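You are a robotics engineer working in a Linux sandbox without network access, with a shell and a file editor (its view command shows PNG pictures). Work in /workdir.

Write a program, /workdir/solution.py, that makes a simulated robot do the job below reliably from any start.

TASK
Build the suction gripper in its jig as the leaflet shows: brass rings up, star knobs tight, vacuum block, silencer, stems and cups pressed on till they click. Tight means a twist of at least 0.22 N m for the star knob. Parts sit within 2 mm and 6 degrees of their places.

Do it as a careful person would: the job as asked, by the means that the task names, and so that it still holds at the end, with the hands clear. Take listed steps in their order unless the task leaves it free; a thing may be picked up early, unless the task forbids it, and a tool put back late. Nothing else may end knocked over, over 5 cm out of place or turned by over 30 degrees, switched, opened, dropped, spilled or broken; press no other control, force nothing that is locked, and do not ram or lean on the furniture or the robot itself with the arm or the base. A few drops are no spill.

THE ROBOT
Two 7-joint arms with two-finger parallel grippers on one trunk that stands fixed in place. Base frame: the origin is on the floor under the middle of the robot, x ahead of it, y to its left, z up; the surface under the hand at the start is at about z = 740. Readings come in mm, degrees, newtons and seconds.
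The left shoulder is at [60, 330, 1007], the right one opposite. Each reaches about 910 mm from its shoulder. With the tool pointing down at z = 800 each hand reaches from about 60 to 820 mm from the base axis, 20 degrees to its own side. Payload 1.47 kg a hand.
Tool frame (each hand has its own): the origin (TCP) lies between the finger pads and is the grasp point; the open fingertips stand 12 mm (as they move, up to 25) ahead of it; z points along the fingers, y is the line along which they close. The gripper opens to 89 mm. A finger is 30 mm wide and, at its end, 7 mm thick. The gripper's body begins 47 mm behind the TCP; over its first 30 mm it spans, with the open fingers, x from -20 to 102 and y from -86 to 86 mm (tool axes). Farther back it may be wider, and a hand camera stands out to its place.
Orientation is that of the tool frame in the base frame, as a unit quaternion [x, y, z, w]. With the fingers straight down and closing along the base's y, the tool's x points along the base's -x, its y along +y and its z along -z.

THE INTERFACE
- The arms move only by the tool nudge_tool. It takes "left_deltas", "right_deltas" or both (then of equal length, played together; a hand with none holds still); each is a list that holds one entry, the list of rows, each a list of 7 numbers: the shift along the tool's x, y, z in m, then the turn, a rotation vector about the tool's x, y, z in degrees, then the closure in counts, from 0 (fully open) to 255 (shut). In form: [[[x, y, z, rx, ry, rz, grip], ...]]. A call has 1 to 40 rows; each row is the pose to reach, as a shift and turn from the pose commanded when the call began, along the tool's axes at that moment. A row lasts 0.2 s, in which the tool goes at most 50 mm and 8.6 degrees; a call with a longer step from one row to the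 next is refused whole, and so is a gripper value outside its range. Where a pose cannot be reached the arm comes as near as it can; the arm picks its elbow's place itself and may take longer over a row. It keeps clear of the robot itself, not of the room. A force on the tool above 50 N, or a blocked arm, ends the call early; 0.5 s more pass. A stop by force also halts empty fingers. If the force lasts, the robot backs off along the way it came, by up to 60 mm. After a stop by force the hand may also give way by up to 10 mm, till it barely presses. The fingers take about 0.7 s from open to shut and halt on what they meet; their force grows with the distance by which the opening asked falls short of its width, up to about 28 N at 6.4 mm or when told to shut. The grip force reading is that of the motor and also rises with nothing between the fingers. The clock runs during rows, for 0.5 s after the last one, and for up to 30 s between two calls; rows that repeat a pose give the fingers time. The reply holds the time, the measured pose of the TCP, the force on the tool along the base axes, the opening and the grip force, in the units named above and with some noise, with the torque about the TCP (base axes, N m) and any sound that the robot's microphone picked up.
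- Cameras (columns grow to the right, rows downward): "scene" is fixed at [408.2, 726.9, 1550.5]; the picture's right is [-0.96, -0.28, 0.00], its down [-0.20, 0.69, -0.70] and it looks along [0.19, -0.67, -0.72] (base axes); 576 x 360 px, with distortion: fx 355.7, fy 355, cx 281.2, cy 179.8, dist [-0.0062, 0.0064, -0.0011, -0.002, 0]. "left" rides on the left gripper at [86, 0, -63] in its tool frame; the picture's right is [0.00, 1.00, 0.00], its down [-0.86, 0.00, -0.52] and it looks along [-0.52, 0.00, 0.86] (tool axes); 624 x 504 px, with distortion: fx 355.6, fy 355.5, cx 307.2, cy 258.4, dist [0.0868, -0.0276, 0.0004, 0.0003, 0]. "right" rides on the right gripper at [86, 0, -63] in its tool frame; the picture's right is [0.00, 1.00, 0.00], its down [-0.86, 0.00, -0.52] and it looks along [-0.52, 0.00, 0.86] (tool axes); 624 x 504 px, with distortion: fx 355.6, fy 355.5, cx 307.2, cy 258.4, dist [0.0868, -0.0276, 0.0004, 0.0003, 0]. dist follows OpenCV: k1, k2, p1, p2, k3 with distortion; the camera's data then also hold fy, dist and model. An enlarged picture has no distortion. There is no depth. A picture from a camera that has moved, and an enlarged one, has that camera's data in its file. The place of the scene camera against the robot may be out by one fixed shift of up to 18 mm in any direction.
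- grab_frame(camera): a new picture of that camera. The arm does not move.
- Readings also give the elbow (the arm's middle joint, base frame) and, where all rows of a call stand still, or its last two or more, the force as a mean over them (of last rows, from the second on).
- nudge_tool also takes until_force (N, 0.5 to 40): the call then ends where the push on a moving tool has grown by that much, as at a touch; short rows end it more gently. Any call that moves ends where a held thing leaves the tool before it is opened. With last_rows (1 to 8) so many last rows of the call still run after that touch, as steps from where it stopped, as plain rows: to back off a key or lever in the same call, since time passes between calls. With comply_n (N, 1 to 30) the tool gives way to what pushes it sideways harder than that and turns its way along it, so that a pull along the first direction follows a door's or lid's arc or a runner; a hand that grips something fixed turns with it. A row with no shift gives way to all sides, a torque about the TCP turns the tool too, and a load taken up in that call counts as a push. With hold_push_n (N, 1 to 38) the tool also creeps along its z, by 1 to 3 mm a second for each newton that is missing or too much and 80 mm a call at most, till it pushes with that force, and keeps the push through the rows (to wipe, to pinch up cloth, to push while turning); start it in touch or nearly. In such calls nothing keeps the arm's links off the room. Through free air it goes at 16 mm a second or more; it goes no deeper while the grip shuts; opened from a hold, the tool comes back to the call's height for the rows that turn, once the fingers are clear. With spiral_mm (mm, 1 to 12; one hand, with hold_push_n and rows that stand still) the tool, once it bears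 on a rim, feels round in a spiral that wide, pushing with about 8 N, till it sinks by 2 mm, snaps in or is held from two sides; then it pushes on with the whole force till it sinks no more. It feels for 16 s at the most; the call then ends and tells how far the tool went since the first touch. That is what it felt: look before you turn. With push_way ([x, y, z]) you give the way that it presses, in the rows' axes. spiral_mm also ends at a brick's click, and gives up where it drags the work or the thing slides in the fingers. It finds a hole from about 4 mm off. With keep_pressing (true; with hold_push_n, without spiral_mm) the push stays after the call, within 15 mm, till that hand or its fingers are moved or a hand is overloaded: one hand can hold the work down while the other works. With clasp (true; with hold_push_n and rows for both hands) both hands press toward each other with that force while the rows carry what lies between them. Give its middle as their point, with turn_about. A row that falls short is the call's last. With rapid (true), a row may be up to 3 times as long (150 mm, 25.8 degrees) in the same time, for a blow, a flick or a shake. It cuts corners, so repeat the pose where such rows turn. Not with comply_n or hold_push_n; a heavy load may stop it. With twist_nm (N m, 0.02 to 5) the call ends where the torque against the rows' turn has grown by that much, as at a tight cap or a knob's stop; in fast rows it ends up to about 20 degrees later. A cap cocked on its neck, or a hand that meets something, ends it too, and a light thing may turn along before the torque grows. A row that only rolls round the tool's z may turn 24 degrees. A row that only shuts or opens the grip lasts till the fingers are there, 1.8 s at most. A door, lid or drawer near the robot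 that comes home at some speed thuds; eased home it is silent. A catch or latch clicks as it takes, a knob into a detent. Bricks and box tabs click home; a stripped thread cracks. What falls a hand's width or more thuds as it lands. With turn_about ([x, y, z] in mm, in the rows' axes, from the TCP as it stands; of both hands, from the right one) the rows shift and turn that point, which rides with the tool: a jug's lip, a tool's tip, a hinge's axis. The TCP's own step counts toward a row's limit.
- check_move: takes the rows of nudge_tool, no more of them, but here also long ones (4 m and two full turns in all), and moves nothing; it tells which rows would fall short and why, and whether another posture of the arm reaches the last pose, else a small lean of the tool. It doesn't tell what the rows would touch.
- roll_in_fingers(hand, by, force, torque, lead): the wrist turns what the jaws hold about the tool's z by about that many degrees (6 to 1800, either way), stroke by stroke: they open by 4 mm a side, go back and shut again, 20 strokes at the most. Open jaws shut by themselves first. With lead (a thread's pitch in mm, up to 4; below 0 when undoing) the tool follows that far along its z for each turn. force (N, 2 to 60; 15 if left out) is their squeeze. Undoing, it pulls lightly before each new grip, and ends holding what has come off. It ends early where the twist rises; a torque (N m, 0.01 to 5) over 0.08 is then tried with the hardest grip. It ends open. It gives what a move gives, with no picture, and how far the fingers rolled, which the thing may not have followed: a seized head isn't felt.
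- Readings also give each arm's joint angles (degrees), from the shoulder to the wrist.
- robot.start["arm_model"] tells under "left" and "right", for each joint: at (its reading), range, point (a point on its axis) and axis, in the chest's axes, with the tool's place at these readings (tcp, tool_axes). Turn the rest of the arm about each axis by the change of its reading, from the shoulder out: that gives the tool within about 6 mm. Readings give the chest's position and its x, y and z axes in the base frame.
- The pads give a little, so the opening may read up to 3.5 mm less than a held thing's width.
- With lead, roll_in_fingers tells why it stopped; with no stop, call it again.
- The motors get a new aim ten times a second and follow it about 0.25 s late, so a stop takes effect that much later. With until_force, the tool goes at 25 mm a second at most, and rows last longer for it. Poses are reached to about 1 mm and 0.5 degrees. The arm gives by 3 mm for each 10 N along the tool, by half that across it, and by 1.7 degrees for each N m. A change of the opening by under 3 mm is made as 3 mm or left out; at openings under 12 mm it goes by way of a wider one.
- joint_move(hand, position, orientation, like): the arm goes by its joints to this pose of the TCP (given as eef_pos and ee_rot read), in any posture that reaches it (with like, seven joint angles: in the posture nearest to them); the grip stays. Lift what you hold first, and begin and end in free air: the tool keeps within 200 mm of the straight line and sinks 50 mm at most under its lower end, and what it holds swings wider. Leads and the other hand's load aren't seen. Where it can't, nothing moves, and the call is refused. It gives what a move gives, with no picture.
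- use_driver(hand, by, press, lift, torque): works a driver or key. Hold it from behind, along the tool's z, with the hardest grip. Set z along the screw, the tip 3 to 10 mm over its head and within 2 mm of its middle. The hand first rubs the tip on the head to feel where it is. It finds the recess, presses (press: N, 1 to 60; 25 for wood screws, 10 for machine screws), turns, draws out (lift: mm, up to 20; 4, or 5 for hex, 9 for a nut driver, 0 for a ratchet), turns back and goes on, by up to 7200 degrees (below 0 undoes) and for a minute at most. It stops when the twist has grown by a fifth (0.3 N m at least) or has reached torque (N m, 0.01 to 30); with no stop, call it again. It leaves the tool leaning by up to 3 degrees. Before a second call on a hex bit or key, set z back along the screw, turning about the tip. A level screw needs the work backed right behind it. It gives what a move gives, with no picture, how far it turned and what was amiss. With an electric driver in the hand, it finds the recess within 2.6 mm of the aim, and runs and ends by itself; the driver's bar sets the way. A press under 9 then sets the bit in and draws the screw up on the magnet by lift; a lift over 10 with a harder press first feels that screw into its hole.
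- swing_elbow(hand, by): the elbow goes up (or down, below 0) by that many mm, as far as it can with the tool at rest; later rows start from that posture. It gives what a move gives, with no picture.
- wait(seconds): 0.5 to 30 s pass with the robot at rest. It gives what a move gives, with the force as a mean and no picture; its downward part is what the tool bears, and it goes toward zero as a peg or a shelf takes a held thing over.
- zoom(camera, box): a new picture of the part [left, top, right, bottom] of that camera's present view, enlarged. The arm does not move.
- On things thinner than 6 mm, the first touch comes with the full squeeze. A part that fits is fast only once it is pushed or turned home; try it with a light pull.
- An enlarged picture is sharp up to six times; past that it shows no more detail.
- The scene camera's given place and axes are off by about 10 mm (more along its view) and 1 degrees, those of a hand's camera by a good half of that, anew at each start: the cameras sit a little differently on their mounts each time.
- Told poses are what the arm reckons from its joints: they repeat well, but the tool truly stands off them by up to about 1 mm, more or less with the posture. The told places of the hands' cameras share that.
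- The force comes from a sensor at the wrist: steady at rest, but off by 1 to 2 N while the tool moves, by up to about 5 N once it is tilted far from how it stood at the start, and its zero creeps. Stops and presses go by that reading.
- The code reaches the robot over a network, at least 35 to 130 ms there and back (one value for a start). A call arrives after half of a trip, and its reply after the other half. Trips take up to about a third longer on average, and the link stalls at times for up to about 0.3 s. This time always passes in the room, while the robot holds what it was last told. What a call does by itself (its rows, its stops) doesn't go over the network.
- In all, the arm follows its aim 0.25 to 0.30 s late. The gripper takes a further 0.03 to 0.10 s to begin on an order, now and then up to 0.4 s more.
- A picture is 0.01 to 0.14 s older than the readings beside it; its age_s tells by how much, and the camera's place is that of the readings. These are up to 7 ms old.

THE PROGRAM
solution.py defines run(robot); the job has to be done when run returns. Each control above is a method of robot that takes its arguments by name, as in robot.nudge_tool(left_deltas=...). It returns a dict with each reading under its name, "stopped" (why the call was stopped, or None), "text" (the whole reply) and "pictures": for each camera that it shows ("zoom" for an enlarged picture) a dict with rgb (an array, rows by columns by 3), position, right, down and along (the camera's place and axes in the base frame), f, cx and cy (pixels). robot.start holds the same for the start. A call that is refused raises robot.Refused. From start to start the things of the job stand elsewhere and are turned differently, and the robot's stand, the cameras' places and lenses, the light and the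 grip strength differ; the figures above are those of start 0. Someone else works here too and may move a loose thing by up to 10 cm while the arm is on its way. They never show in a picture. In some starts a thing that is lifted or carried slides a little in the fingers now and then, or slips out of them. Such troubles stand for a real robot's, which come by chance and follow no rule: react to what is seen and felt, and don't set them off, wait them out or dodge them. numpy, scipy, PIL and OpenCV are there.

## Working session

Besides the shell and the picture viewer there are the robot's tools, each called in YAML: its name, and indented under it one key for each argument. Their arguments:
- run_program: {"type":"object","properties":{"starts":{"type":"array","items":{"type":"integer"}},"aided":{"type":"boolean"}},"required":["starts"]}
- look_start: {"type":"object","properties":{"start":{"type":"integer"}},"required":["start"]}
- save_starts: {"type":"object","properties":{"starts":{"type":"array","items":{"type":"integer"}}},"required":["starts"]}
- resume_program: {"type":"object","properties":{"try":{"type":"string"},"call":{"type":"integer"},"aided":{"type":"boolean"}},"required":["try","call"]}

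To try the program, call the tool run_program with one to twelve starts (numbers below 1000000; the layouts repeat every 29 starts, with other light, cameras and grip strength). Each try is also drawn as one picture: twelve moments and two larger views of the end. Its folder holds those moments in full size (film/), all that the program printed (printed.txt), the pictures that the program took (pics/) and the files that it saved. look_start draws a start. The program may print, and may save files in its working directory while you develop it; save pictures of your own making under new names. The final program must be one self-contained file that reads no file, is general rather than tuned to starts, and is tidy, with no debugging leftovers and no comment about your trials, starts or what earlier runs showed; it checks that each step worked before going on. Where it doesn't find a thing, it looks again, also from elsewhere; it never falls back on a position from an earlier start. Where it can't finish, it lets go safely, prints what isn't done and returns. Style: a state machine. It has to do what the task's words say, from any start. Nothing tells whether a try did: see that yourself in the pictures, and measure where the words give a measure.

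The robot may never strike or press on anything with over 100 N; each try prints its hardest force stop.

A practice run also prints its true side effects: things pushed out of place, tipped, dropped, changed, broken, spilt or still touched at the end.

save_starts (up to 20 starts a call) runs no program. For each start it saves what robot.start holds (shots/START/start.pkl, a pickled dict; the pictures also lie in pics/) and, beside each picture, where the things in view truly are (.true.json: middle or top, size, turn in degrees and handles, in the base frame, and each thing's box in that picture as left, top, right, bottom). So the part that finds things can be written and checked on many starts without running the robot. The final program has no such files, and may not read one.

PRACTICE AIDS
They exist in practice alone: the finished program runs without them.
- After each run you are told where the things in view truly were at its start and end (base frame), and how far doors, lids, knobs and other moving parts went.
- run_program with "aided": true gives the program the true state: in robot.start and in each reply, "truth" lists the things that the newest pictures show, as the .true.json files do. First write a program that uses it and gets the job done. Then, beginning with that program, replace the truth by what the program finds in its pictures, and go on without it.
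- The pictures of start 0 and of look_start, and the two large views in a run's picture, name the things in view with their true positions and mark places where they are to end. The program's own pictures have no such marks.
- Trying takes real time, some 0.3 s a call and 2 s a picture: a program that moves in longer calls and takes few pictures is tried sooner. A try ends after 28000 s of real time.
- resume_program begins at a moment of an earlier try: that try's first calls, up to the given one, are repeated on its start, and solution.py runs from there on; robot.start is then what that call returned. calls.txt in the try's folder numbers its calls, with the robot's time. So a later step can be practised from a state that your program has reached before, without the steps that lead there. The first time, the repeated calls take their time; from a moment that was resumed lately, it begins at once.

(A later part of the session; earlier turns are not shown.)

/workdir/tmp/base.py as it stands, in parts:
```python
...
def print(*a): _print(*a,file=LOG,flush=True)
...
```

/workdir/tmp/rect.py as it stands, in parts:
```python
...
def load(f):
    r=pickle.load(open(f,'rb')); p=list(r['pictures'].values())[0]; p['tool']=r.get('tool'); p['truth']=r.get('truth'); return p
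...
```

```bash
cd /workdir && ls start0 start0/pics; ls shots | head -40 | tr '\n' ' '; ls shots/0 shots/0/pics; python3 -c "
import json;d=json.load(open('shots/0/pics/000_scene.true.json'));
print(type(d), d.keys() if isinstance(d,dict) else '')
T=d['things'] if isinstance(d,dict) else d
for t in T[:4]: print(t)
for k in d:
    if k!='things': print(k,str(d[k])[:1500])
"
```

```text
start0:
pics

start0/pics:
000_left.json
000_left.png
000_right.json
000_right.png
000_scene.json
000_scene.png
0 1 10 11 12 13 14 15 16 17 18 19 2 20 21 22 23 24 25 26 27 28 3 4 5 6 7 8 9 shots/0:
pics
start.pkl

shots/0/pics:
000_left.json
000_left.png
000_left.true.json
000_right.json
000_right.png
000_right.true.json
000_scene.json
000_scene.png
000_scene.true.json
<class 'dict'> dict_keys(['time_s', 'things'])
{'name': 'main beam', 'centre': [543.0, 333.0, 769.0], 'size': [230.0, 36.0, 58.0], 'yaw': 84.0, 'tilt': 0, 'foot_top_z': [740.0, 798.0], 'box': [237, 230, 286, 319]}
{'name': 'cross arm', 'centre': [714.0, 187.0, 746.0], 'size': [25.0, 170.0, 12.0], 'yaw': -131.0, 'tilt': 0, 'foot_top_z': [740.0, 752.0], 'box': [204, 191, 240, 237]}
{'name': 'cross arm', 'centre': [847.0, 394.0, 746.0], 'size': [25.0, 170.0, 12.0], 'yaw': 155.0, 'tilt': 0, 'foot_top_z': [740.0, 752.0], 'box': [102, 239, 169, 293]}
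{'name': 'cup stem', 'centre': [740.0, -317.0, 749.0], 'size': [18.0, 18.0, 49.0], 'yaw': -76.0, 'tilt': 92, 'foot_top_z': [737.0, 760.0], 'box': [260, 106, 274, 111]}
time_s 0.0
```

View /workdir/start0/pics/000_scene.png

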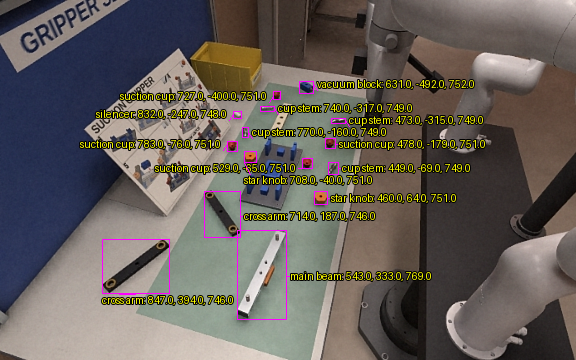

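```bash
cd /workdir && cat src/b_models.py
```

```text
# ------------------------------------------------------------------ the things, in mm

SIDES = (-1, 1)
METAL = GREY | DARK


def lathe(profile, colour, ribs=(), bores=()):
    """A turned part from its (z, radius) profile."""
    cones = [(0, 0, z0, r0, z1, r1, colour) for (z0, r0), (z1, r1) in zip(profile, profile[1:]) if z1 > z0]
    return Shape(cones=cones, rings=[(0, 0, z, r) for z, r in [*profile, *ribs]], bores=bores, step=1.0, grain=3.0)


def jig_shape():
    boxes = [(-61, 61, -129, 129, 0, 10, METAL), (-20, 20, -25, 25, 10, 14, BLUE)]
    lines = rectangle(-60.8, 60.8, -129, 129, 10) + rectangle(-19.7, 19.7, -25, 25, 26)
    lines += wireframe(-26.9, 26.9, -33.9, 33.9, 10, 26)
    for s in SIDES:
        y = 85 * s
        boxes += [(19.7 * s, 26.9 * s, -33.9, 33.9, 10, 26, BLUE), (-20, 20, 25 * s, 33.9 * s, 10, 26, BLUE),
                  (-9.9, 9.9, y - 9.9, y + 9.9, 10, 30, BLUE)]
        lines += wireframe(-9.9, 9.9, y - 9.9, y + 9.9, 10, 30)
        for x0, x1 in ((37.1, 46.9), (-37.1, -46.9)):
            boxes.append((x0, x1, y - 18.8, y + 18.8, 10, 49.8, BLUE))
            lines += rectangle(x0, x1, y - 18.8, y + 18.8, 10) + uprights(x0, x1, y - 18.8, y + 18.8, 10, 56)
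            lines += [((x, y - 13.3, 49.8), (x, y + 13.3, 49.8)) for x in (x0, x1)]
            for k in SIDES:
                boxes.append((x0, x1, y + 13.3 * k, y + 18.8 * k, 49.8, 56, BLUE))
                lines += [((x0, y + k * side, z), (x1, y + k * side, z)) for side, z in ((18.8, 56), (13.3, 49.8))]
    return Shape(boxes, lines=lines, step=3.0)


def rack_shape():
    boxes = [(-16.5, 16.5, -88, 88, 0, 14, CREAM), (-9, 9, -103, 103, 0, 3, 0)]
    rings = [(0, y, 14, 6.5) for y in (-36, 0, 36, 72)] + [(0, -68, 14, 5)]
    lines = rectangle(-16.5, 16.5, -88, 88, 14) + rectangle(-9, 9, -103, 103, 3)
    return Shape(boxes, lines=lines, rings=rings, step=3.0)


def bin_shape():
    boxes = [(-115, 117, -72, 72, 0, 30, YELLOW), (-120, 117, -75, 75, 30, 82, YELLOW),
             (-50, 117, -75, 75, 82, 125, YELLOW)]
    lines = [((-114, -70, 0), (-114, 70, 0)), ((-120, -61, 80), (-120, 61, 80))]
    for s in SIDES:
        boxes.append((-120, -50, 58 * s, 75 * s, 82, 125, YELLOW))
        lines += [((-114, 70 * s, 0), (-118, 75 * s, 125)), ((-118, 75 * s, 125), (-60, 75 * s, 125))]
    return Shape(boxes, lines=lines, step=5.0, grain=10.0, see_through=True)


def leaflet_shape():
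    """The leaflet on its stand; the origin is the middle of its lower edge."""
    def face(y, s):
        return 0.5 * s, y, 0.866 * s

    heights = (0, 6, 14, 24, 40, 60, 85, 115, 150, 190, 230, 265)
    boxes = [(0.577 * z0 - 1, 193, -211, 211, z0, z1, 0) for z0, z1 in zip(heights, heights[1:])]
    lines = [(face(y, 3), face(y, 188)) for y in (-210, -201, 0, 201, 210)]
    lines += [(face(y, 99), face(y, 188)) for y in (-100, 100)]
    lines += [(face(-201, s), face(201, s)) for s in (2, 11, 98, 187)]
    return Shape(boxes, lines=lines, step=8.0, grain=12.0, see_through=True)


def beam_shape():
    bar, foot = (-114.8, 114.8, -12.6, 12.6, 15.7, 35.8), (-24.4, 24.4, -17.9, 17.9, 0, 15.7)
    pegs = [(x * s, r, z) for s in SIDES for x, r, z in ((85, 3.85, 58), (15, 2.9, 42))]
    return Shape([(*bar, METAL), (*foot, ORANGE)], cones=[(x, 0, 35.8, r, z - 1, r, METAL) for x, r, z in pegs],
                 lines=wireframe(*bar) + wireframe(*foot), rings=[(x, 0, z, r - 0.85) for x, r, z in pegs])


def arm_shape():
    bar = (-85, 85, -12.5, 12.5, 0.3, 11.7)
    rings = [(70 * s, 0, 12, r) for s in SIDES for r in (7.3, 11)] + [(0, 0, 12, 5.3)]
    shape = Shape([(*bar, DARK)], lines=wireframe(*bar), rings=rings, step=1.5)
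    ringed = (shape.skin[:, 2] > 11.6) & (np.hypot(np.abs(shape.skin[:, 0]) - 70, shape.skin[:, 1]) < 13)
    shape.colours[ringed] = 0
    brass = np.vstack([circle(70 * s, 0, 12, 9.2, 1.0)[0] for s in SIDES])
    shape.skin = np.vstack([shape.skin, brass])
    shape.colours = np.r_[shape.colours, np.full(len(brass), YELLOW | CREAM)]
    return shape


def knob_shape():
    t = np.radians(np.arange(0, 360, 5))
    r = 17.8 + 1.3 * np.cos(6 * t)
    lines = [line for z, inset in ((8.4, 0), (21.3, 0), (22, 0.7))
             for line in loop(np.c_[(r - inset) * np.cos(t), (r - inset) * np.sin(t), z + 0 * t])]
    lobes = [(13.6 * np.cos(a), 13.6 * np.sin(a), 8.4, 5.3, 21.4, 5.3, ORANGE) for a in t[::12]]
    return Shape(cones=[(0, 0, 0, 8.9, 8.4, 8.9, ORANGE)], cores=[(0, 0, 8.4, 16.3, 21.4, 16.3, ORANGE), *lobes],
                 lines=lines, rings=[(0, 0, 21.5, 4.35), (0, 0, 0, 4.7), (0, 0, 0, 8.9)])


def block_shape():
    body = (-24, 24, -12.95, 12.95, 0.15, 23.85)
    rings = [(0, 0, 23.9, 5), (-15, 0, 0, 4), (15, 0, 0, 4)]
    return Shape([(*body, BLUE), (-30, 30, -4, 4, 10, 18, YELLOW)], lines=wireframe(*body), rings=rings, step=1.2)


def silencer_shape():
    return lathe([(0, 2.5), (1.5, 4), (10, 4), (10, 8), (36.4, 8), (38, 6.4)], GREY)


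def stem_shape():
    profile = [(0, 4.8), (1.2, 6), (11.5, 6), (11.5, 9), (17.5, 9), (17.5, 6.8), (36.5, 6.8), (36.5, 8),
               (40.5, 8), (40.5, 3.5), (47.9, 3.5), (49, 2.4)]
    return lathe(profile, 0, ribs=[(z, 6.8) for z in (20.5, 22.5, 26.5, 28.5, 32.5, 34.5)])


def cup_shape():
    profile = [(0, 9), (9, 9), (12, 12.5), (15, 9.7), (22, 14.9)]
    return lathe(profile, RED, ribs=[(22, 13.9)], bores=[(0, 0, 15.8, 3.6)])


@lru_cache(None)
def gripper_shape(opening):
    """Fingers, body, camera and wrist in the tool frame, at a whole number of mm of opening."""
    half, tip = opening / 2, fingertip(opening)
    knuckle = np.interp(opening, (0, 19, 44, 89), (54, 61, 72, 86))
    boxes = [(-24, 24, -51, 51, -100, -42, 0), (-36, 36, -51, 51, -150, -100, 0), (-57, -24, -30, 30, -120, -78, 0),
             (20, 100, -20, 20, -130, -80, 0), (70, 96, -14, 14, -104, -65, 0), (70, 108, -14, 14, -104, -80, 0)]
    for s in SIDES:
        boxes += [(-15, 15, half * s, (half + 7) * s, tip - 13, tip, 0),
                  (-15, 15, half * s, (half + 12) * s, tip - 38, tip - 13, 0),
                  (-17, 17, half * s, (half + 26) * s, tip - 56, tip - 36, 0),
                  (-19, 19, min(half, 25) * s, knuckle * s, -95, tip - 52, 0)]
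    return Shape(boxes, cores=[(0, 0, -295, 46, -150, 44, 0)], grain=12.0)


def fingertip(opening):
    """How far the fingertips stand ahead of the TCP."""
    return float(np.interp(opening, (0, 19, 44, 68, 89), (24.5, 25, 23.5, 19, 12)))


@dataclass
class Pinch:
    """A way to take a part: the pads close on `centre` along `axis` (None: any diameter), `width` apart.

    The fingers go down to `depth` below the centre; the face that they press on reaches `face` above it.
    """
    centre: tuple
    axis: tuple
    width: float
    depth: float
    face: float = 0.0
    cost: float = 0.0


@dataclass(eq=False)
class Kind:
    """A kind of thing, which looks the same every `period` degrees about its z (0: it is round).

    Its middle lies within `key_reach` of something of the colour `key`. `rests` are the ways it can lie,
    the handiest first. It enters its seat by `entry`, and stands `proud` of it until it is fastened;
    for that the fingertips come down to the height `top`, `work_opening` apart.
    """
    name: str
    shape: Shape
    period: float = 360.0
    key: int = 0
    key_reach: float = 0.0
    rests: tuple = ()
    pinches: tuple = ()
    entry: float = 0.0
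    proud: float = 0.0
    top: float = 0.0
    work_opening: float = 0.0
    grip_opening: float = 0.0

    @property
    def keyed(self):
        """Whether its turn matters in its seat."""
        return self.period == 180

    @property
    def long(self):
        return self.shape.radius > 60


def lying(height, angle, spin=0.0):
    return shift(z=height) @ turn(y=angle) @ turn(z=spin)


JIG = Kind('jig', jig_shape(), 180, BLUE)
RACK = Kind('rack', rack_shape())
BIN = Kind('bin', bin_shape())
LEAFLET = Kind('leaflet', leaflet_shape())
BEAM = Kind('main beam', beam_shape(), 180, ORANGE, 20, rests=(UPRIGHT, lying(21.4, 105, 90)),
            pinches=(*(Pinch((x, 0, 26), Y, 25, 9, 10, abs(x) / 25) for x in (0, -25, 25, -50, 50)),
                     *(Pinch((x, 0, 26), Z, 20, 2, 10, 2.0) for x in (-50, 50))),
            entry=12, top=90)
ARM = Kind('cross arm', arm_shape(), 180, DARK, 6, rests=(UPRIGHT, lying(12.5, 90, 90)),
           pinches=(*(Pinch((x, 0, 6), Y, 25, 4, 6, abs(x) / 30) for x in (0, -18, 18, -40, 40, -66, 66)),
                    *(Pinch((x, 0, 6), Z, 11.5, 2, 10, 2.0) for x in (0, -35, 35))),
           entry=22, top=50)
KNOB = Kind('star knob', knob_shape(), 60, ORANGE, 6, rests=(UPRIGHT, lying(19, 90), lying(5.2, 36), lying(22, 180)),
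            pinches=(Pinch((0, 0, 15), None, 38, 7, 6), Pinch((0, 0, 11), Z, 22, 7, 6, 1.0)),
            entry=10.3, proud=7.3, top=9.5, work_opening=52)
BLOCK = Kind('vacuum block', block_shape(), 180, BLUE, 6, rests=(UPRIGHT, lying(13, 90, 90), lying(24, 180)),
             pinches=(*(Pinch((x, 0, 12), Y, 26, 8, 10, abs(x) / 20) for x in (0, -12, 12)),
                      Pinch((0, 0, 14), X, 60, 10, 0, 1.5), Pinch((0, 0, 12), Z, 24, 8, 10, 1.0)),
             entry=6, proud=1, top=24, work_opening=14)
SILENCER = Kind('silencer', silencer_shape(), 0, GREY, 0, rests=(lying(8, 90), lying(38, 180)),
                pinches=(Pinch((0, 0, 27), None, 16, 6.5, 2), Pinch((0, 0, 33), None, 16, 6.5, 2, 0.3),
                         Pinch((0, 0, 17), None, 16, 6.5, 2, 0.3), Pinch((0, 0, 19), Z, 38, 6.5, 0, 1.0)),
                entry=10, proud=1.5, top=38)
STEM = Kind('cup stem', stem_shape(), 0, rests=(lying(9.6, 92.4),),
            pinches=(Pinch((0, 0, 15), None, 18, 7.5), Pinch((0, 0, 38.5), None, 16, 6.5, 0, 2.0),
                     Pinch((0, 0, 24.5), Z, 49, 7, 0, 1.0)),
            entry=11.5, proud=1.5, top=49)
CUP = Kind('suction cup', cup_shape(), 0, RED, 4,
           rests=(UPRIGHT, lying(8.8, 75), lying(19.5, 103), lying(22, 180)),
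           pinches=(Pinch((0, 0, 20), None, 30, 10), Pinch((0, 0, 12), None, 30, 9, 0, 1.5)),
           entry=8.5, proud=1.5, top=22, work_opening=10, grip_opening=19)
```

```bash
cd /workdir && cat src/e_bench.py src/d_arm.py
```

```text
# ------------------------------------------------------------------ the bench

FAINT, LIKELY, CERTAIN, PLAIN = 0.2, 0.45, 0.6, 0.8
SUPPORTS = TABLE + np.array([0, 10, 28, 55, 78])
PARTS = {BEAM: 1, KNOB: 2, BLOCK: 1, CUP: 4, ARM: 2, STEM: 4, SILENCER: 1}
# Where to search for each: the region's middle and extent in the jig's frame, the range of turn, and the grain.
SURROUNDINGS = ((RACK, (50, -270), (60, 60), 6, 2.0),
                (BIN, (320, -450), (70, 70), 8, 3.0),
                (LEAFLET, (220, 0), (130, 260), 18, 4.0))


@dataclass(eq=False)
class Seat:
    """A place in the finished gripper, in the jig's frame, and the part that has been put there."""
    kind: Kind
    pose: np.ndarray
    parent: object = None
    part: Thing = None
    fastened: bool = False
    done: bool = False
    doubted: bool = False
    tries: int = 0


def leaflet_steps():
    """The seats in the leaflet's order; the far rings come first, as the hand reaches past the near ones."""
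    beam = Seat(BEAM, shift(z=14) @ turn(z=90))
    arms = {s: Seat(ARM, shift(0, 85 * s, 50), beam) for s in SIDES}
    knobs = [Seat(KNOB, shift(0, 85 * s, 62), beam) for s in SIDES]
    block = Seat(BLOCK, shift(z=50) @ turn(z=90), beam)
    stems = [Seat(STEM, shift(x, 85 * s, 50.5), arms[s]) for x in (70, -70) for s in SIDES]
    cups = [Seat(CUP, raised(stem.pose, 40.5), stem) for stem in stems]
    return [beam, *arms.values(), *knobs, block, Seat(SILENCER, shift(z=64), block), *stems, *cups]


class Bench:
    """What is known about the things on the bench."""

    def __init__(self):
        self.jig = None
        self.seats = leaflet_steps()
        self.fixtures, self.loose, self.mirages = [], [], []
        self.mat = None

    @property
    def built(self):
        return [seat.part for seat in self.seats if seat.part]

    @property
    def future(self):
        """The parts as they will stand in the seats that are still empty."""
        return [Thing(seat.kind, self.place_of(seat)) for seat in self.seats if not seat.part]

    def things(self, *without):
        return [t for t in (*self.built[::-1], self.jig, *self.loose, *self.fixtures) if t and t not in without]

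    def place_of(self, seat):
        """Where the seat is, given how the part under it has come to stand."""
        pose = self.jig.pose @ seat.pose
        if seat.parent and seat.parent.part:
            move = seat.parent.part.pose @ inv(self.jig.pose @ seat.parent.pose)
            pose[:2, 3] = apply(move, pose[:3, 3])[:2]
        return pose

    def brace_for(self, seat):
        """The sideways push, for each newton down, that keeps a push beyond the arms' rests from tipping the work."""
        x, height = seat.pose[0, 3], seat.pose[2, 3] + seat.kind.top - 50
        return self.jig.pose[:2, 0] * (np.clip(x, -47, 47) - x) / height

    def missing(self, kind):
        return PARTS[kind] - sum(t.kind is kind for t in self.built + self.loose)

    def holds(self, points, inset=0.0):
        """Which points lie over the part of the bench where things can be, by `inset` from its near edge."""
        return within(points[:, :2], self.mat[0] - (20 - inset, 140), self.mat[1] + (170, 140))

    def gap_to_things(self, points, *without):
        """How far the points are from the things that a part could lie on."""
        return np.min([t.distance(points) for t in self.things(*without) if t.kind not in (LEAFLET, BIN)], axis=0)

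    def bears(self, thing, *without):
        """Whether a part could rest where it seems to be; the bench's edge is easily taken for a long one."""
        skin = apply(thing.pose, thing.shape.skin)
        lowest = skin[:, 2].min() - TABLE
        propped = min(lowest, self.gap_to_things(skin, *without).min()) < 12
        return propped and lowest > -15 and self.holds(thing.centre[None], 35 * thing.kind.long)[0]

    def map_out(self, views):
        """Find the mat, and the things that stand around the jig."""
        cells = []
        for view in views:
            level = view.level(400, 4.0)
            green = cv2.erode((level.colours & MAT > 0).astype(np.uint8), np.ones((7, 7))) > 0
            cells.append(np.rint(spots(view, level, green, TABLE)[:, :2] / 10))
        self.mat = 10 * np.percentile(np.unique(np.vstack(cells), axis=0), (1.5, 98.5), axis=0) + [[-18], [18]]
        self.fixtures = []
        for kind, middle, extent, turns, grain in SURROUNDINGS:
            yaws = heading(self.jig.pose[:, 0]) + np.arange(-turns, turns + 1, 2)
            thing = sweep_region(kind, views, apply(self.jig.pose, (*middle, 0)), extent, yaws, grain)
            thing.pose = fit([thing], views, (5, 5, 0.01, 0.01, 0.01, 2), 1.5 * grain, self.things()) @ thing.pose
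            self.fixtures.append(thing)

    def confirm(self, views, point, reach):
        """Fit the loose parts near the point anew where the pictures show them well; forget those that are gone."""
        for part in [p for p in self.loose if np.linalg.norm(p.centre - point) < reach + p.shape.radius]:
            others = self.things(part)
            if max(visible_edges(view, part, others)[2] for view in views) > 0.6:
                seen = askew(locate(part, views, others), best_view(part, views, others), others)
                if seen.quality > LIKELY and self.bears(seen, part):
                    part.pose, part.quality = seen.pose, seen.quality
                else:
                    self.loose.remove(part)
                    self.mirages.append(part)

    def verify(self, view, kinds, hiders=()):
        """Whether the built parts of these kinds still show in their seats; one that does not is reopened, once."""
        for seat in self.seats:
            if seat.done and seat.kind in kinds and not seat.doubted:
                quality, share = judge(seat.part, view, [*hiders, *self.things(seat.part)])
                if share > 0.3 and quality < 0.25:
                    seat.done, seat.doubted = False, True
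                    return False
        return True

    def supports(self, height):
        """A test of which points have the bench, or a thing, under them at that height."""
        if height == TABLE:
            return self.holds
        return lambda points: self.gap_to_things(points * [1, 1, 0] + height * UP) < 8

    def is_free(self, thing, *without):
        """Whether a part could lie there, and has not been looked for there in vain."""
        known = any(t.kind is thing.kind and np.linalg.norm(t.centre - thing.centre) < 8
                    and angle_between(t.pose[:3, 2], thing.pose[:3, 2]) < 12 for t in self.mirages)
        return not known and self.bears(thing) and not any(overlap(thing, t) for t in self.things(*without))

    def take_in(self, found, least):
        """Add the best of the things found to the loose parts, as far as such parts are missing."""
        for thing in sorted(found, key=lambda t: -t.quality):
            if thing.quality > least and self.missing(thing.kind) > 0 and self.is_free(thing):
                self.loose.append(thing)

    def find(self, views):
        """Search the pictures for the parts that lie on the bench in their usual way."""
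        for kind in PARTS:
            tries = self.missing(kind) + (8 if kind is STEM else 4)
            self.take_in(search(kind, kind.rests[0], views, self.things(), self.holds, TABLE, tries), LIKELY)

    def suspects(self, kind, views, tries):
        """Where the pictures may show a part, lying anyhow on the bench or on other things; the likeliest first."""
        found = [thing for rest, height in itertools.product(kind.rests, SUPPORTS)
                 for thing in search(kind, rest, views, self.things(), self.supports(height), height, tries)]
        found = [discounted(t, views, self.things()) for t in found if t.quality > FAINT and self.is_free(t, self.jig)]
        return sorted((t for t in found if t.quality > FAINT), key=lambda t: -t.quality)


# ------------------------------------------------------------------ arms

SHOULDER = {'left': np.array([60.0, 330.0, 1007.0]), 'right': np.array([60.0, -330.0, 1007.0])}
SPIN = {'left': -1, 'right': 1}
LINKS = np.array([(0, 0, 0), (0, 0, 0), (0, 0, 0), (52.5, 0, 293), (-77.5, 0, 342.5), (0, 0, 0), (-76, 0, 97)])
FLANGE = shift(z=149.8) @ turn(z=180)
JOINT_LOW = np.array([-175, -116, -175, -3, -175, -95, -175])
JOINT_HIGH = np.array([175, 118, 175, 181, 175, 178, 175])
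FULL_OPENING = 88.9
STEP_DOWN, STEP_LOAD, SMALL_STEPS, BRACE_FROM = 1.8, 2.0, 16, 12.0


def solve_arm(side, poses, swivel=0.0):
    """Joint angles for tool poses, with the elbow swung outward by `swivel`, and the room left to the limits."""
    poses = np.asarray(poses).reshape(-1, 4, 4)
    shoulder, spin, z = SHOULDER[side], SPIN[side], poses[:, :3, 2]
    upper, lower = np.linalg.norm(LINKS[3]), np.linalg.norm(LINKS[4])
    base = poses[:, :3, 3] - (LINKS[6, 2] + FLANGE[2, 3]) * z
    wrist = base - 38 * unit(base - shoulder)
    for _ in range(14):
        reach, line, before = np.linalg.norm(wrist - shoulder, axis=1), unit(wrist - shoulder), wrist
        span = np.clip(reach, 60, upper + lower - 0.01)
        above = unit(UP - line * line[:, 2:])
        bend = above * np.cos(np.radians(swivel)) - spin * np.cross(above, line) * np.sin(np.radians(swivel))
        along = (upper ** 2 - lower ** 2 + span ** 2) / (2 * span)
        elbow = shoulder + line * along[:, None] + bend * np.sqrt(np.maximum(upper ** 2 - along ** 2, 0))[:, None]
        axis4, way = np.cross(bend, line), unit(wrist - elbow)
        axis5 = (way * LINKS[4, 2] - np.cross(axis4, way) * LINKS[4, 0]) / lower
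        axis6 = unit(np.cross(axis5, z))
        offset = np.cross(axis6, z)
        wrist = base - LINKS[6, 0] * offset
    way = unit(elbow - shoulder)
    axis3 = (way * LINKS[3, 2] - np.cross(axis4, way) * LINKS[3, 0]) / upper
    lean = np.where(dot(axis3, line * [1, 1, 0]) > 0, 1, -1)
    azimuth = np.arctan2(lean * axis3[:, 1], lean * axis3[:, 0])
    axis2 = np.c_[-np.sin(azimuth), np.cos(azimuth), 0 * azimuth]

    def angle(a, b, axis):
        return np.degrees(np.arctan2(dot(np.cross(a, b), axis), dot(a, b)))

    joints = np.c_[spin * np.degrees(azimuth), angle(UP, axis3, axis2), spin * angle(axis2, axis4, axis3),
                   (angle(axis3, axis5, axis4) + 90) % 360 - 90, spin * angle(axis4, axis6, axis5),
                   angle(axis5, z, axis6), spin * angle(offset, -poses[:, :3, 0], z)]
    room = np.minimum(joints - JOINT_LOW, JOINT_HIGH - joints).min(1)
    room = np.minimum.reduce([room, (648 - reach) / 1.5, (reach - 205) / 2, joints[:, 5] - 5])
    return joints, np.where(np.linalg.norm(wrist - before, axis=1) < 0.5, room, -1)


def arm_frames(side, joints):
    """The tool's pose, the elbow and the wrist at these joint angles."""
    pose, origins = shift(*SHOULDER[side]), []
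    for i, (link, angle) in enumerate(zip(LINKS, joints)):
        pose = pose @ shift(*link) @ (turn(y=angle) if i % 2 else turn(z=SPIN[side] * angle))
        origins.append(pose[:3, 3])
    return pose @ FLANGE, origins[3], origins[5]


def pointing(position, way, camera_side):
    """The tool pose with the fingers along `way` and the camera toward `camera_side`."""
    z = unit(way)
    y = unit(np.cross(z, camera_side))
    pose = shift(*position)
    pose[:3, :3] = np.array([np.cross(y, z), y, z]).T
    return pose


class Setback(Exception):
    """A step did not go as planned."""


class Unreachable(Setback):
    """The arm has no way to a pose."""


class Dropped(Setback):
    """The held part is no longer between the fingers."""


@dataclass
class Held:
    """A part between the fingers, at `offset` in the tool frame."""
    kind: Kind
    offset: np.ndarray
    least_opening: float


class Hand:
    """One arm: its readings, the pose that it was last told to reach, and its camera."""

    def __init__(self, robot, side):
        self.robot, self.side = robot, side
        self.camera = Camera()
        self.bias = np.zeros(3)
        self.closure = 0.0
        self.held = None
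        self.parked = False
        self.clicked = False
        self.read(robot.start)
        self.first_view = self.view_of(robot.start['pictures'][side])

    def read(self, reply, expected=None):
        """Take in a reply; `expected` is where the call should have brought the tool."""
        side = self.side
        self.pose = shift(*(np.array(reply[side + '_eef_pos']) + self.bias))
        self.pose[:3, :3] = Rotation.from_quat(reply[side + '_ee_rot']).as_matrix()
        self.joints = np.array(reply[side + '_joint angles'])
        self.force = np.array(reply[side + '_force'])
        self.opening = reply[side + '_opening']
        self.stopped = reply['stopped'] or ''
        self.text = reply['text']
        sounds = ' '.join(line for line in self.text.splitlines() if line.startswith('heard'))
        self.clicked |= 'snap' in sounds or 'click' in sounds
        miss = None if expected is None or self.stopped else vector(inv(expected) @ self.pose)
        if miss is None or np.linalg.norm(miss) > 2.5:
            self.aim = self.pose.copy()
        else:
            self.aim = expected @ small(0.25 * miss)

    def check_hold(self):
        if self.held and (self.opening < self.held.least_opening or 'left the tool' in self.stopped):
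            raise Dropped('a part slipped out of the fingers')

    def follow(self, poses, **options):
        """Run the tool through poses that lie one row apart; says whether it got to the end."""
        for start in range(0, len(poses), 40):
            chunk, back = poses[start:start + 40], inv(self.aim)
            rows = [[*(vector(back @ pose) * [1e-3, 1e-3, 1e-3, 1, 1, 1]).tolist(), self.closure] for pose in chunk]
            self.read(self.robot.nudge_tool(**{self.side + '_deltas': [rows]}, **options), chunk[-1])
            self.check_hold()
            if self.stopped:
                return False
        return True

    def glide(self, goal, speed=150.0, **options):
        """Move in a straight line, at so many mm a second."""
        way = vector(inv(self.aim) @ goal)
        count = int(max(1, np.ceil(np.linalg.norm(way[:3]) / (0.2 * speed)), np.ceil(np.linalg.norm(way[3:]) / 8)))
        return self.follow([self.aim @ small(way * min(i / count, 1)) for i in range(1, count + 2)], **options)

    def step(self, x=0.0, y=0.0, z=0.0, **options):
        """Shift the tool's aim along the base's axes."""
        return self.glide(shift(x, y, z) @ self.aim, **options)

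    def bear_down(self, unloaded, force, travel, brace=np.zeros(2)):
        """Push down in small steps till something clicks or the force or the travel is reached, then unload.

        Under load the arm swings away from its shoulder and leans, so each step draws it back and rights it;
        past BRACE_FROM the tool also pushes sideways, by `brace` for each further newton. An arm that has given
        way by much more than SMALL_STEPS counts as blocked, so the steps that are then missing are made as one.
        """
        def after(step):
            return shift(*step[:3]) @ about(apply(self.aim, fingertip(self.opening) * Z), turn(*step[3:])) @ self.aim

        self.clicked, start, steps = False, self.pose, []
        back = 0.5 * unit((SHOULDER[self.side] - start[:3, 3])[:2])
        while len(steps) <= SMALL_STEPS:
            load, gone = self.force - unloaded, (self.pose - start)[:3, 3]
            if self.clicked or load[2] >= force or -gone[2] > travel or np.hypot(*gone[:2]) > 4:
                break
            excess = load[:2] + brace * max(load[2] + STEP_LOAD - BRACE_FROM, 0)
            sideways = np.clip(0.2 * excess, -1.5, 1.5) + back * (load[2] > 1)
            more = [[*sideways, -STEP_DOWN, *0.5 * vector(start @ inv(self.pose))[3:]]]
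            if len(steps) == SMALL_STEPS:
                more = [np.mean(steps[-6:], axis=0)] * min(int(np.ceil((force - load[2]) / STEP_LOAD)), 7)
            steps += more
            if not self.follow([after(k * np.sum(more, axis=0)) for k in (0.6, 1, 1)]):
                break
        loaded = steps[::-1][:max(0, round((self.force - unloaded)[2] / STEP_LOAD))]
        self.follow([after(-way) for way in np.cumsum(loaded, axis=0)])

    def jump(self, goal, joints):
        """Move by the joints, into the given posture."""
        position, orientation = goal[:3, 3] - self.bias, Rotation.from_matrix(goal[:3, :3]).as_quat()
        try:
            reply = self.robot.joint_move(hand=self.side, position=position.tolist(), orientation=orientation.tolist(),
                                          like=joints.tolist())
        except self.robot.Refused:
            return False
        self.read(reply, goal)
        self.check_hold()
        return not self.stopped

    def aim_fingers(self, opening):
        """Set the opening that the next rows ask for."""
        self.closure = float(np.clip(255 * (1 - opening / FULL_OPENING), 0, 255))

    def move_fingers(self, opening):
        self.aim_fingers(opening)
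        self.follow([self.aim] * 2)

    def view_of(self, picture):
        view = View(picture, self.camera, self.opening)
        change = view.tool[:3, 3] - self.pose[:3, 3]
        if np.linalg.norm(change) < 4:
            self.bias += change
            self.pose, self.aim = shift(*change) @ self.pose, shift(*change) @ self.aim
        if view.wide:
            self.camera.learn_colour(view.rgb)
        return view

    def look(self):
        return self.view_of(self.robot.grab_frame(camera=self.side)['pictures'][self.side])

    def zoom(self, view, point, size):
        """An enlarged picture, `size` mm high, of a point that the view shows."""
        local = apply(inv(view.pose), point)
        frame = np.array(view.rgb.shape[1::-1])
        half = np.clip(size / 2 * view.focal[0] / local[2], frame[1] / 12, frame[1] / 2 - 1) * frame / frame[1]
        middle = np.clip(view.pixels(local), half, frame - half)
        box = [int(edge) for edge in (*(middle - half), *(middle + half))]
        return self.view_of(self.robot.zoom(camera=self.side, box=box)['pictures']['zoom'])

    def study(self, point, size):
        """A whole picture and an enlarged one of the point."""
        wide = self.look()
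        return [wide, self.zoom(wide, point, size)]
```

```bash
cd /workdir && awk '/STATE pick t=643.6/,/STATE pick t=746.3/' runs/048_start49/log.txt | grep -E "STATE|SINK|HELD|DRIFT|MISFIT|SEATED|view|BEAR" | cut -c1-170; cat tmp/dev.py | head -60
```

```text
STATE pick t=643.6 call 203 real=908 cpu=75 rss=386 vacuum block r at [ 395. -297.  753.] q 0.96 tilt 10 w 60/72 sw 20 cost 4.1 least 1.0 -> seat [471. -51. 791.] tilt 81
      view 71 right 
      view 72 right zoom
STATE insert t=661.0 call 211 real=922 cpu=77 rss=386 
      view 73 right 
      view 74 right zoom
  HELD vacuum block shift [-1.4  0.3 -0.6] turn [-1.2  0.9  0.2] q 0.99 
  DRIFT [-1.05, -0.18, -1.34, -0.54, -0.36, -0.18] q 0.38 beam [-1.1 -0.1  0.   0.  -0.   1. ]
  SINK vacuum block False  [ 0.4 -0.4]
      view 75 right 
      view 76 right zoom
  HELD vacuum block shift [-0.  0.  0.] turn [-0.2 -0.5 -0.1] q 0.98 
  DRIFT [-1.12, 0.32, -1.09, -0.46, -0.33, -0.56] q 0.78 beam [-1.7 -0.2  0.   0.  -0.   1.1]
  SINK vacuum block False  [ 0.4 -1.8]
  SINK vacuum block False  [ 0.1 -0.9]
  SINK vacuum block False  [-0.4  0.2]
  SINK vacuum block False  [-1.1 -0.5]
  SINK vacuum block False  [0.5 0. ]
  SINK vacuum block False  [ 0.3 -0.2]
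  SINK vacuum block False  [ 0.8 -1.4]
  SINK vacuum block False  [-0.2 -0.7]
  SINK vacuum block True h -0.1 [-0.4  0.8]
STATE inspect t=713.3 call 253 real=999 cpu=79 rss=386 
      view 77 right 
      view 78 right zoom
  DRIFT [-0.08, 0.3, 0.63, 0.13, -0.64, -0.46] q 0.60 beam [-2.  -0.1  0.   0.  -0.   1. ]
  SEATED q 0.96 
  MISFIT vacuum block [0.8 1.  0.  0.1]
STATE fasten t=722.0 call 260 real=1009 cpu=80 rss=386 
  BEAR limit 42.0 peak 28 calls 12 clicked True
STATE inspect t=745.2 call 277 real=1050 cpu=80 rss=386 
      view 79 right 
      view 80 right zoom
  DRIFT [0.05, 0.36, 0.55, 0.23, -0.56, -0.62] q 0.55 beam [-1.8 -0.   0.   0.  -0.   0.9]
  SEATED q 0.95 
  MISFIT vacuum block [ 1.1 -0.   0.   0.2]
STATE choose t=746.3 call 280 real=1053 cpu=81 rss=386 
STATE pick t=746.3 call 280 real=1055 cpu=82 rss=386 silencer r at [ 471. -344.  748.] q 0.65 tilt 0 w 16/22 sw 0 cost 1.5 least 1.0 -> seat [471. -51. 806.] tilt 90 op 2
import sys,glob,pickle,json,time,os
from PIL import Image
for _f in sorted(glob.glob('/workdir/src/[a-z]_*.py')):
    exec(compile(open(_f).read(),_f,'exec'))
np.set_printoptions(suppress=True,precision=2,linewidth=200)
def loadview(f,cams):
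    r=pickle.load(open(f,'rb')); p=list(r['pictures'].values())[0]
    r.setdefault('side','right'); v=View(p,cams[r['side']],r['tool'][2]); v.r=r; v.name=os.path.basename(f)[:-4]; v.side=r['side']
    if 'dist' in p: v.camera.learn_colour(v.rgb)
    return v
def startviews(s,cams):
    d=pickle.load(open(f'/workdir/shots/{s}/start.pkl','rb')); out=[]
    for c in ('left','right'):
        v=View(d['pictures'][c],cams[c],d[c+'_opening']); v.camera.learn_colour(v.rgb); v.side=c; v.name='start'+c; out.append(v)
    return out
def draw(v,things,sc=1,im=None):
    im=cv2.resize(v.rgb if im is None else im,None,fx=sc,fy=sc,interpolation=cv2.INTER_LINEAR)
    for t in things:
        P,Tn,_=visible_edges(v,t,[o for o in things if o is not t])
        if len(P)<3: continue
        M=inv(v.pose)@t.pose
        tol=max(1.0, 0.5*v.focal[0]/np.linalg.norm(apply(M,t.shape.centre)))
        _,_,off,w=match_edges(v,M,P,Tn,tol)
        for (a,b),o,k in zip((v.pixels(apply(M,P))+.5)*sc-.5,off,w):
            im[int(round(b)),int(round(a))]=(0,255,0) if abs(o)<tol and k>0 else (255,0,255)
    return im
PAL={MAT:(0,110,0),DARK:(40,40,90),GREY:(170,170,170),CREAM:(255,255,180),YELLOW:(255,255,0),ORANGE:(255,130,0),RED:(255,0,0),BLUE:(0,80,255)}
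def classes(v,dist=400):
    L=v.level(dist,1.2); im=np.zeros((*L.colours.shape,3),np.uint8)
    for b,c in PAL.items(): im[(L.colours&b)>0]=c
    im[~L.valid]=(90,0,90); return im
def save(ims,cols,f='/workdir/tmp/m.png',sc=1):
    H=max(i.shape[0] for i in ims);W=max(i.shape[1] for i in ims)
    o=np.zeros((H*((len(ims)+cols-1)//cols),W*cols,3),np.uint8)
    for k,i in enumerate(ims): o[k//cols*H:k//cols*H+i.shape[0],k%cols*W:k%cols*W+i.shape[1]]=i
    if sc!=1: o=cv2.resize(o,None,fx=sc,fy=sc,interpolation=cv2.INTER_AREA)
    Image.fromarray(o).save(f)
def truth(s):
    T={}
    for c in ('scene','left','right'):
        for t in json.load(open(f'/workdir/shots/{s}/pics/000_{c}.true.json'))['things']: T[(t['name'],tuple(t['centre']))]=t
    return list(T.values())
def loadv(f,cams):
    r=pickle.load(open(f,'rb')); p=dict(r['pic']); p['rgb']=cv2.imdecode(r['enc'],1)
    v=View(p,cams[r['side']],r['opening']); v.r=r; v.name=os.path.basename(f)[:-4]; v.side=r['side']
    if 'dist' in p: v.camera.learn_colour(v.rgb)
    return v
def loadrun(d,idx=None):
    cams={'left':Camera(),'right':Camera()}
    fs=sorted(glob.glob(d+'/v*.pkl'))
    if idx is not None: fs=[fs[i] for i in idx]
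    return cams,[loadv(f,cams) for f in fs]
def survey(s):
    cams,V=loadrun(f'/workdir/runs/015_start{s}')
    c=pickle.load(open(f'/workdir/tmp/cal{s}.pkl','rb'))
    for k in c: cams[k].correction=c[k][0]
    return cams,V,Thing(JIG,c['right'][1])
def survey2(s,run='016'):
    cams,V=loadrun(f'/workdir/runs/{run}_start{s}',range(28)); f=f'/workdir/tmp/cal{run}_{s}.pkl'
    if not os.path.exists(f):
```

```bash
cd /workdir && for s in 46; do grep -nE "STATE (pick|recover|search)|SETBACK|SINK" runs/048_start$s/log.txt | cut -c1-190 | sed -n '14,62p'; done
```

```text
274:STATE pick t=612.5 call 192 real=896 cpu=71 rss=383 vacuum block l at [ 278. -221.  752.] q 0.87 tilt 0 w 26/38 sw 0 cost 0.0 least 1.0 -> seat [471. -51. 791.] tilt 0 op 38 sw 0 cost 0.
293:  SINK vacuum block True h 0.7 [ 0.3 -0.8]
328:STATE pick t=656.8 call 229 real=962 cpu=76 rss=383 silencer l at [ 471. -209.  748.] q 0.79 tilt 10 w 16/28 sw 0 cost 0.8 least 1.0 -> seat [470. -51. 806.] tilt 80 op 28 sw 0 cost 0.0
352:  SINK silencer True h 0.9 [ 0.3 -0.6]
388:STATE pick t=714.2 call 272 real=1043 cpu=86 rss=383 cup stem r at [585. -28. 748.] q 0.83 tilt 0 w 16/28 sw 0 cost 2.0 least 1.0 -> seat [ 541. -137.  792.] tilt 92 op 28 sw 0 cost 0.2
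398:SETBACK Setback('the fingers did not close on the part as they should')
399:STATE recover t=733.9 call 280 real=1059 cpu=88 rss=383 Setback('the fingers did not close on the part as they should')
402:STATE search t=736.6 call 282 real=1061 cpu=88 rss=383 
412:STATE pick t=738.2 call 288 real=1097 cpu=110 rss=383 cup stem r at [ 400. -297.  749.] q 0.67 tilt 0 w 16/28 sw 0 cost 2.2 least 1.0 -> seat [ 541. -137.  792.] tilt 92 op 28 sw 0 cost 
432:  SINK cup stem True h -1.0 [0.1 0.4]
468:STATE pick t=811.0 call 327 real=1173 cpu=120 rss=383 cup stem l at [ 594. -107.  749.] q 0.82 tilt 0 w 18/30 sw 0 cost 0.8 least 1.0 -> seat [540.  34. 792.] tilt 92 op 30 sw 0 cost 1.3
490:  SINK cup stem True h -0.7 [0.2 0.1]
528:STATE pick t=873.2 call 370 real=1250 cpu=125 rss=383 cup stem l at [540. 236. 749.] q 0.81 tilt 0 w 18/30 sw 0 cost 0.8 least 1.0 -> seat [ 401. -137.  792.] tilt 92 op 30 sw 40 cost 1.
552:  SINK cup stem False  [0.3 0.3]
560:  SINK cup stem True h 0.2 [ 0.7 -0.1]
598:STATE pick t=937.0 call 420 real=1330 cpu=129 rss=383 cup stem l at [566.  37. 749.] q 0.78 tilt 45 w 16/28 sw 0 cost 6.1 least 1.0 -> seat [400.  34. 792.] tilt 47 op 28 sw 0 cost 0.1
621:  SINK cup stem True h -1.1 [ 0.  -0.2]
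657:STATE pick t=990.1 call 462 real=1400 cpu=136 rss=383 suction cup r at [ 570. -246.  751.] q 0.80 tilt 0 w 30/42 sw 0 cost 0.0 least 1.0 -> seat [ 540. -136.  832.] tilt 0 op 42 sw 0 cos
678:  SINK suction cup False  [-0.8  0.3]
687:  SINK suction cup False  [-0.2  0.3]
691:  SINK suction cup False  [-0.7 -0.1]
695:  SINK suction cup False  [ 0.3 -0.8]
699:  SINK suction cup False  [-0.4  0.7]
703:  SINK suction cup False  [-0.  -1.3]
707:  SINK suction cup False  [0.1 0.2]
711:  SINK suction cup False  [ 0.2 -0.5]
720:  SINK suction cup True h 1.9 [-0.3 -0.5]
753:STATE pick t=1075.9 call 530 real=1519 cpu=145 rss=383 suction cup r at [ 627. -210.  751.] q 0.85 tilt 0 w 30/42 sw 0 cost 0.0 least 1.0 -> seat [540.  35. 832.] tilt 0 op 42 sw 0 cost 
772:  SINK suction cup True h -0.3 [0.4 0.3]
813:STATE pick t=1135.0 call 573 real=1607 cpu=150 rss=383 suction cup r at [ 407. -238.  751.] q 0.69 tilt 0 w 30/42 sw 0 cost 0.0 least 1.0 -> seat [ 400. -137.  832.] tilt 0 op 42 sw 0 co
832:  SINK suction cup True h 1.1 [0.6 0.2]
869:STATE pick t=1184.3 call 612 real=1680 cpu=156 rss=383 suction cup l at [ 376. -145.  751.] q 0.69 tilt 10 w 30/42 sw 0 cost 1.0 least 1.0 -> seat [401.  34. 832.] tilt 10 op 42 sw 0 cos
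883:SETBACK Unreachable('no free way for the arm')
884:STATE recover t=1204.3 call 623 real=1694 cpu=157 rss=383 Unreachable('no free way for the arm')
892:STATE search t=1214.4 call 629 real=1702 cpu=157 rss=383 
900:STATE pick t=1220.3 call 633 real=1718 cpu=166 rss=383 suction cup l at [ 332. -187.  751.] q 1.00 tilt 0 w 30/42 sw 0 cost 0.0 least 1.0 -> seat [401.  34. 832.] tilt 0 op 42 sw 0 cost 
921:  SINK suction cup False  [-0.1 -0. ]
930:  SINK suction cup False  [0.2 0.7]
933:  SINK suction cup True h 0.3 [ 0.4 -0.4]
```

```bash
cd /workdir && sed -n 60,100p tmp/dev.py; grep -n "^def \|^class \|    def " src/c_vision.py src/f_plan.py | cut -c1-150; sed -n '/^def fit(/,/^def [a-z]*(/p' src/c_vision.py; sed -n '/^def seated(/,/^def [a-z_]*(/p' src/c_vision.py
```

```text
    if not os.path.exists(f):
        anyw=lambda P:(P[:,0]>200)&(P[:,0]<1000)&(abs(P[:,1])<700)
        jig=max((t for v in V[:2] for t in search(JIG,UPRIGHT,[v],[],anyw,tries=2)),key=lambda t:t.quality); out={}
        for side,vs in (('right',V[2:7]),('left',V[15:20])):
            j=calibrate(cams[side],vs,jig); out[side]=(cams[side].correction,j.pose)
        pickle.dump(out,open(f,'wb'))
    c=pickle.load(open(f,'rb'))
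    for k in c: cams[k].correction=c[k][0]
    return cams,V,Thing(JIG,c['right'][1])
KINDS={k.name:k for k in (JIG,RACK,BIN,LEAFLET,*PARTS)}
def lv(run,i):
    "one saved view with its camera state"
    f=f'/workdir/runs/{run}/v{i:03d}.pkl'; r=pickle.load(open(f,'rb')); c=Camera(); c.correction=r['corr']; c.mat=r['mat']
    p=dict(r['pic']); p['rgb']=cv2.imdecode(r['enc'],1); v=View(p,c,r['opening']); v.r=r; v.side=r['side']; v.name=f'{run}/{i}'
    return v
def benchof(d):
    B=Bench(); B.mat=d['mat']
    for n,p,q in d['things']:
        t=Thing(KINDS[n],p.copy(),q)
        if t.kind is JIG: B.jig=t
        elif t.kind in PARTS: B.loose.append(t)
        else: B.fixtures.append(t)
    for s,(p,f,dn) in zip(B.seats,d['seats']):
        s.part=None if p is None else Thing(s.kind,p.copy()); s.fastened,s.done=f,dn
    return B
def heldof(v):
    h=v.r['held']
    return [] if not h else [Thing(KINDS[h[0]],v.tool@h[1])]
def crop(v,things,target,size,out=620,dots=True):
    "magnified crop round a point, with the things' edges"
    c=v.pixels(apply(inv(v.pose),target)); d=np.linalg.norm(v.eye-target); h=size/2*v.focal[0]/d; sc=out/(2*h)
    M=np.array([[sc,0,out/2-sc*c[0]],[0,sc,out/2-sc*c[1]]])
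    im=cv2.warpAffine(v.rgb,M,(out,out),flags=cv2.INTER_CUBIC); im=(255*(im/255.)**0.7).astype(np.uint8)
    for t in things if dots else []:
        P,Tn,_=visible_edges(v,t,[o for o in things if o is not t])
        for a,b in v.pixels(apply(inv(v.pose)@t.pose,P))@M[:,:2].T+M[:,2]:
            cv2.circle(im,(int(round(a)),int(round(b))),1,(0,255,0),-1)
    return im
src/c_vision.py:10:def resample(image, pixels):
src/c_vision.py:15:class Thing:
src/c_vision.py:22:    def shape(self):
src/c_vision.py:26:    def centre(self):
src/c_vision.py:29:    def distance(self, points):
src/c_vision.py:32:    def hides(self, points, eye, grow=0.5):
src/c_vision.py:37:class Camera:
src/c_vision.py:40:    def __init__(self):
src/c_vision.py:44:    def learn_colour(self, rgb):
src/c_vision.py:52:class View:
src/c_vision.py:55:    def __init__(self, picture, camera, opening):
src/c_vision.py:73:    def pose(self):
src/c_vision.py:77:    def eye(self):
src/c_vision.py:80:    def scale(self, point):
src/c_vision.py:84:    def rebase(self, move):
src/c_vision.py:88:    def pixels(self, points):
src/c_vision.py:98:    def sample(self, pixels):
src/c_vision.py:102:    def inside(self, pixels, border=3):
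src/c_vision.py:105:    def behind_fingers(self, points, grow=1.5):
src/c_vision.py:111:    def shows(self, points, hiders=()):
src/c_vision.py:120:    def colours(self, rgb):
src/c_vision.py:136:    def level(self, distance, grain):
src/c_vision.py:144:class Level:
src/c_vision.py:147:    def __init__(self, view, shrink):
src/c_vision.py:167:    def rays(self, v, u):
src/c_vision.py:170:    def cells(self, points):
src/c_vision.py:176:def thin(count, limit):
src/c_vision.py:180:def visible_skin(shape, eye, limit):
src/c_vision.py:187:def sweep(view, shape, pose, offsets, grain, count=90):
src/c_vision.py:208:def match_edges(view, placed, points, tangents, reach):
src/c_vision.py:227:def visible_edges(view, thing, hiders):
src/c_vision.py:233:def adjust(things, views, model, spread, slack, hiders=()):
src/c_vision.py:268:def fit(things, views, spread, slack=3.0, hiders=(), axes=UPRIGHT):
src/c_vision.py:276:def unexplained(view, points, known):
src/c_vision.py:283:def judge(thing, view, hiders=(), novel=False):
src/c_vision.py:306:def spots(view, level, mask, height):
src/c_vision.py:313:def key_spots(view, kind, height, pitch):
src/c_vision.py:326:def resting(rest, shape, support):
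src/c_vision.py:333:def guesses(view, kind, rest, support, allowed, limit):
src/c_vision.py:355:def rib_guesses(view, kind, rest, support, allowed, limit):
src/c_vision.py:384:def best_view(thing, views, hiders):
src/c_vision.py:392:def discounted(thing, views, known):
src/c_vision.py:399:def settle(thing, view, hiders, slack=2.0, lift=0.1, lean=0.05):
src/c_vision.py:408:def sharpen(thing, view, turns, offsets):
src/c_vision.py:417:def spun(thing, view):
src/c_vision.py:425:def brass_up(arm, view, hiders):
src/c_vision.py:440:def holes_shown(block, view, hiders):
src/c_vision.py:451:def holes_placed(block, view, hiders):
src/c_vision.py:461:def faced(thing, view, hiders):
src/c_vision.py:467:def grounded(thing, eye, others):
src/c_vision.py:478:def tumbled(thing, view, hiders):
src/c_vision.py:486:def locate(thing, views, hiders):
src/c_vision.py:506:def sketch(kind):
src/c_vision.py:514:def askew(thing, view, hiders):
src/c_vision.py:516:    def refined(start, angles, shifts):
src/c_vision.py:522:    def rolled(roll):
src/c_vision.py:538:def seated(thing, views, hiders):
src/c_vision.py:553:def in_fingers(thing, views):
src/c_vision.py:557:    def fitted(start, slide, swing, favour):
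src/c_vision.py:563:    def moved(start, offset, swing=0.0):
src/c_vision.py:566:    def best():
src/c_vision.py:587:def search(kind, rest, views, known, allowed, support=TABLE, tries=4):
src/c_vision.py:589:    def free(view, points):
src/c_vision.py:605:def overlap(a, b):
src/c_vision.py:612:def sweep_region(kind, views, middle, extent, yaws, grain):
src/c_vision.py:622:def calibrate(camera, views, jig):
src/c_vision.py:624:    def model(x):
src/c_vision.py:627:    def errors(x):
src/f_plan.py:16:class Grip(Enum):
src/f_plan.py:24:class Stop:
src/f_plan.py:42:class Carry:
src/f_plan.py:52:    def cost(self):
src/f_plan.py:56:def hand_at(pose, opening):
src/f_plan.py:60:def gaps(shape, pose, things, limit):
src/f_plan.py:72:def crowding(shape, pose, things, least):
src/f_plan.py:82:def passes(shape, poses, things, least):
src/f_plan.py:87:def headroom(shape, pose):
src/f_plan.py:91:def landed(kind, pose):
src/f_plan.py:96:def link_gap(side, joints, things):
src/f_plan.py:106:def reach(side, paths):
src/f_plan.py:117:def any_diameter(part):
src/f_plan.py:126:def grasps(part, grip):
src/f_plan.py:152:def lifted(side, joints, height):
src/f_plan.py:159:    def errors(angles):
src/f_plan.py:165:def best_of(options):
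src/f_plan.py:170:class Planner:
src/f_plan.py:173:    def __init__(self, bench, hands):
src/f_plan.py:177:    def workable(self, hand, stops, things, check):
src/f_plan.py:197:    def finger_room(stop, part, things, least):
src/f_plan.py:213:    def takes(self, hand, part, things, grip=Grip.EASY):
src/f_plan.py:215:        def check(stop):
src/f_plan.py:231:    def still_free(self, take, pose, part):
src/f_plan.py:236:    def leaves(self, hand, kind, take, targets, things, seated):
src/f_plan.py:238:        def check(stop):
src/f_plan.py:256:    def direct(self, part, seat, things, bound=np.inf, grip=Grip.EASY):
src/f_plan.py:269:    def free_spots(self, part, things, near):
src/f_plan.py:286:    def transfer(self, part, things, seat=None, grip=Grip.EASY, further=False):
src/f_plan.py:308:    def handing_over(self, part, seat, grip):
src/f_plan.py:325:    def meeting(self, giver, first, taker, second, things):
src/f_plan.py:327:        def moved(stop, target):
src/f_plan.py:332:        def check(stop):
src/f_plan.py:346:    def unloading(self, hand):
src/f_plan.py:353:    def obstacles(self, *without):
src/f_plan.py:356:    def by_distance(self, point):
src/f_plan.py:359:    def next_carry(self, seat):
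src/f_plan.py:367:    def carries(self, parts, seat):
src/f_plan.py:384:    def clearing(self):
src/f_plan.py:398:    def from_above(self, point, width, part):
src/f_plan.py:412:    def viewpoint(self, point, distance, used=()):
src/f_plan.py:423:        def check(stop):
src/f_plan.py:428:    def route(self, hand, goal):
src/f_plan.py:439:        def room(joints):
src/f_plan.py:447:        def clear(a, b):
def fit(things, views, spread, slack=3.0, hiders=(), axes=UPRIGHT):
    """The move that lays the things on the pictures; spread is its likely size along and about the axes."""
    pivot = axes.copy()
    pivot[:3, 3] = things[0].centre
    back = inv(pivot)
    return adjust(things, views, lambda x: (pivot @ small(x) @ back, UPRIGHT), spread, slack, hiders)[0]


def unexplained(view, points, known):
def seated(thing, views, hiders):
    """A part that has been put in a seat, fitted to the pictures: as it should stand, or else high or leaning."""
    lean, view = 60 / thing.shape.radius, views[-1]
    high = sharpen(thing, view, [UPRIGHT], grid([0], [0], np.arange(-8, 8.1, 0.5)))
    options = []
    for start, spread, slack, favour in ((thing, (1, 1, 0.01, 0.01, 0.01, 1), 2.0, 0.15),
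                                         (high, (0.5, 0.5, 1.5, lean, lean, 1), 1.5, 0.05),
                                         (thing, (3, 3, 3, 3 * lean, 3 * lean, 3), 5.0, 0.0)):
        start = spun(start, view)
        seen = Thing(thing.kind, fit([start], views, spread, slack, hiders) @ start.pose)
        seen.quality = judge(seen, view, hiders)[0]
        options.append((seen.quality + favour, seen))
    return max(options, key=lambda option: option[0])[1]


def in_fingers(thing, views):
```

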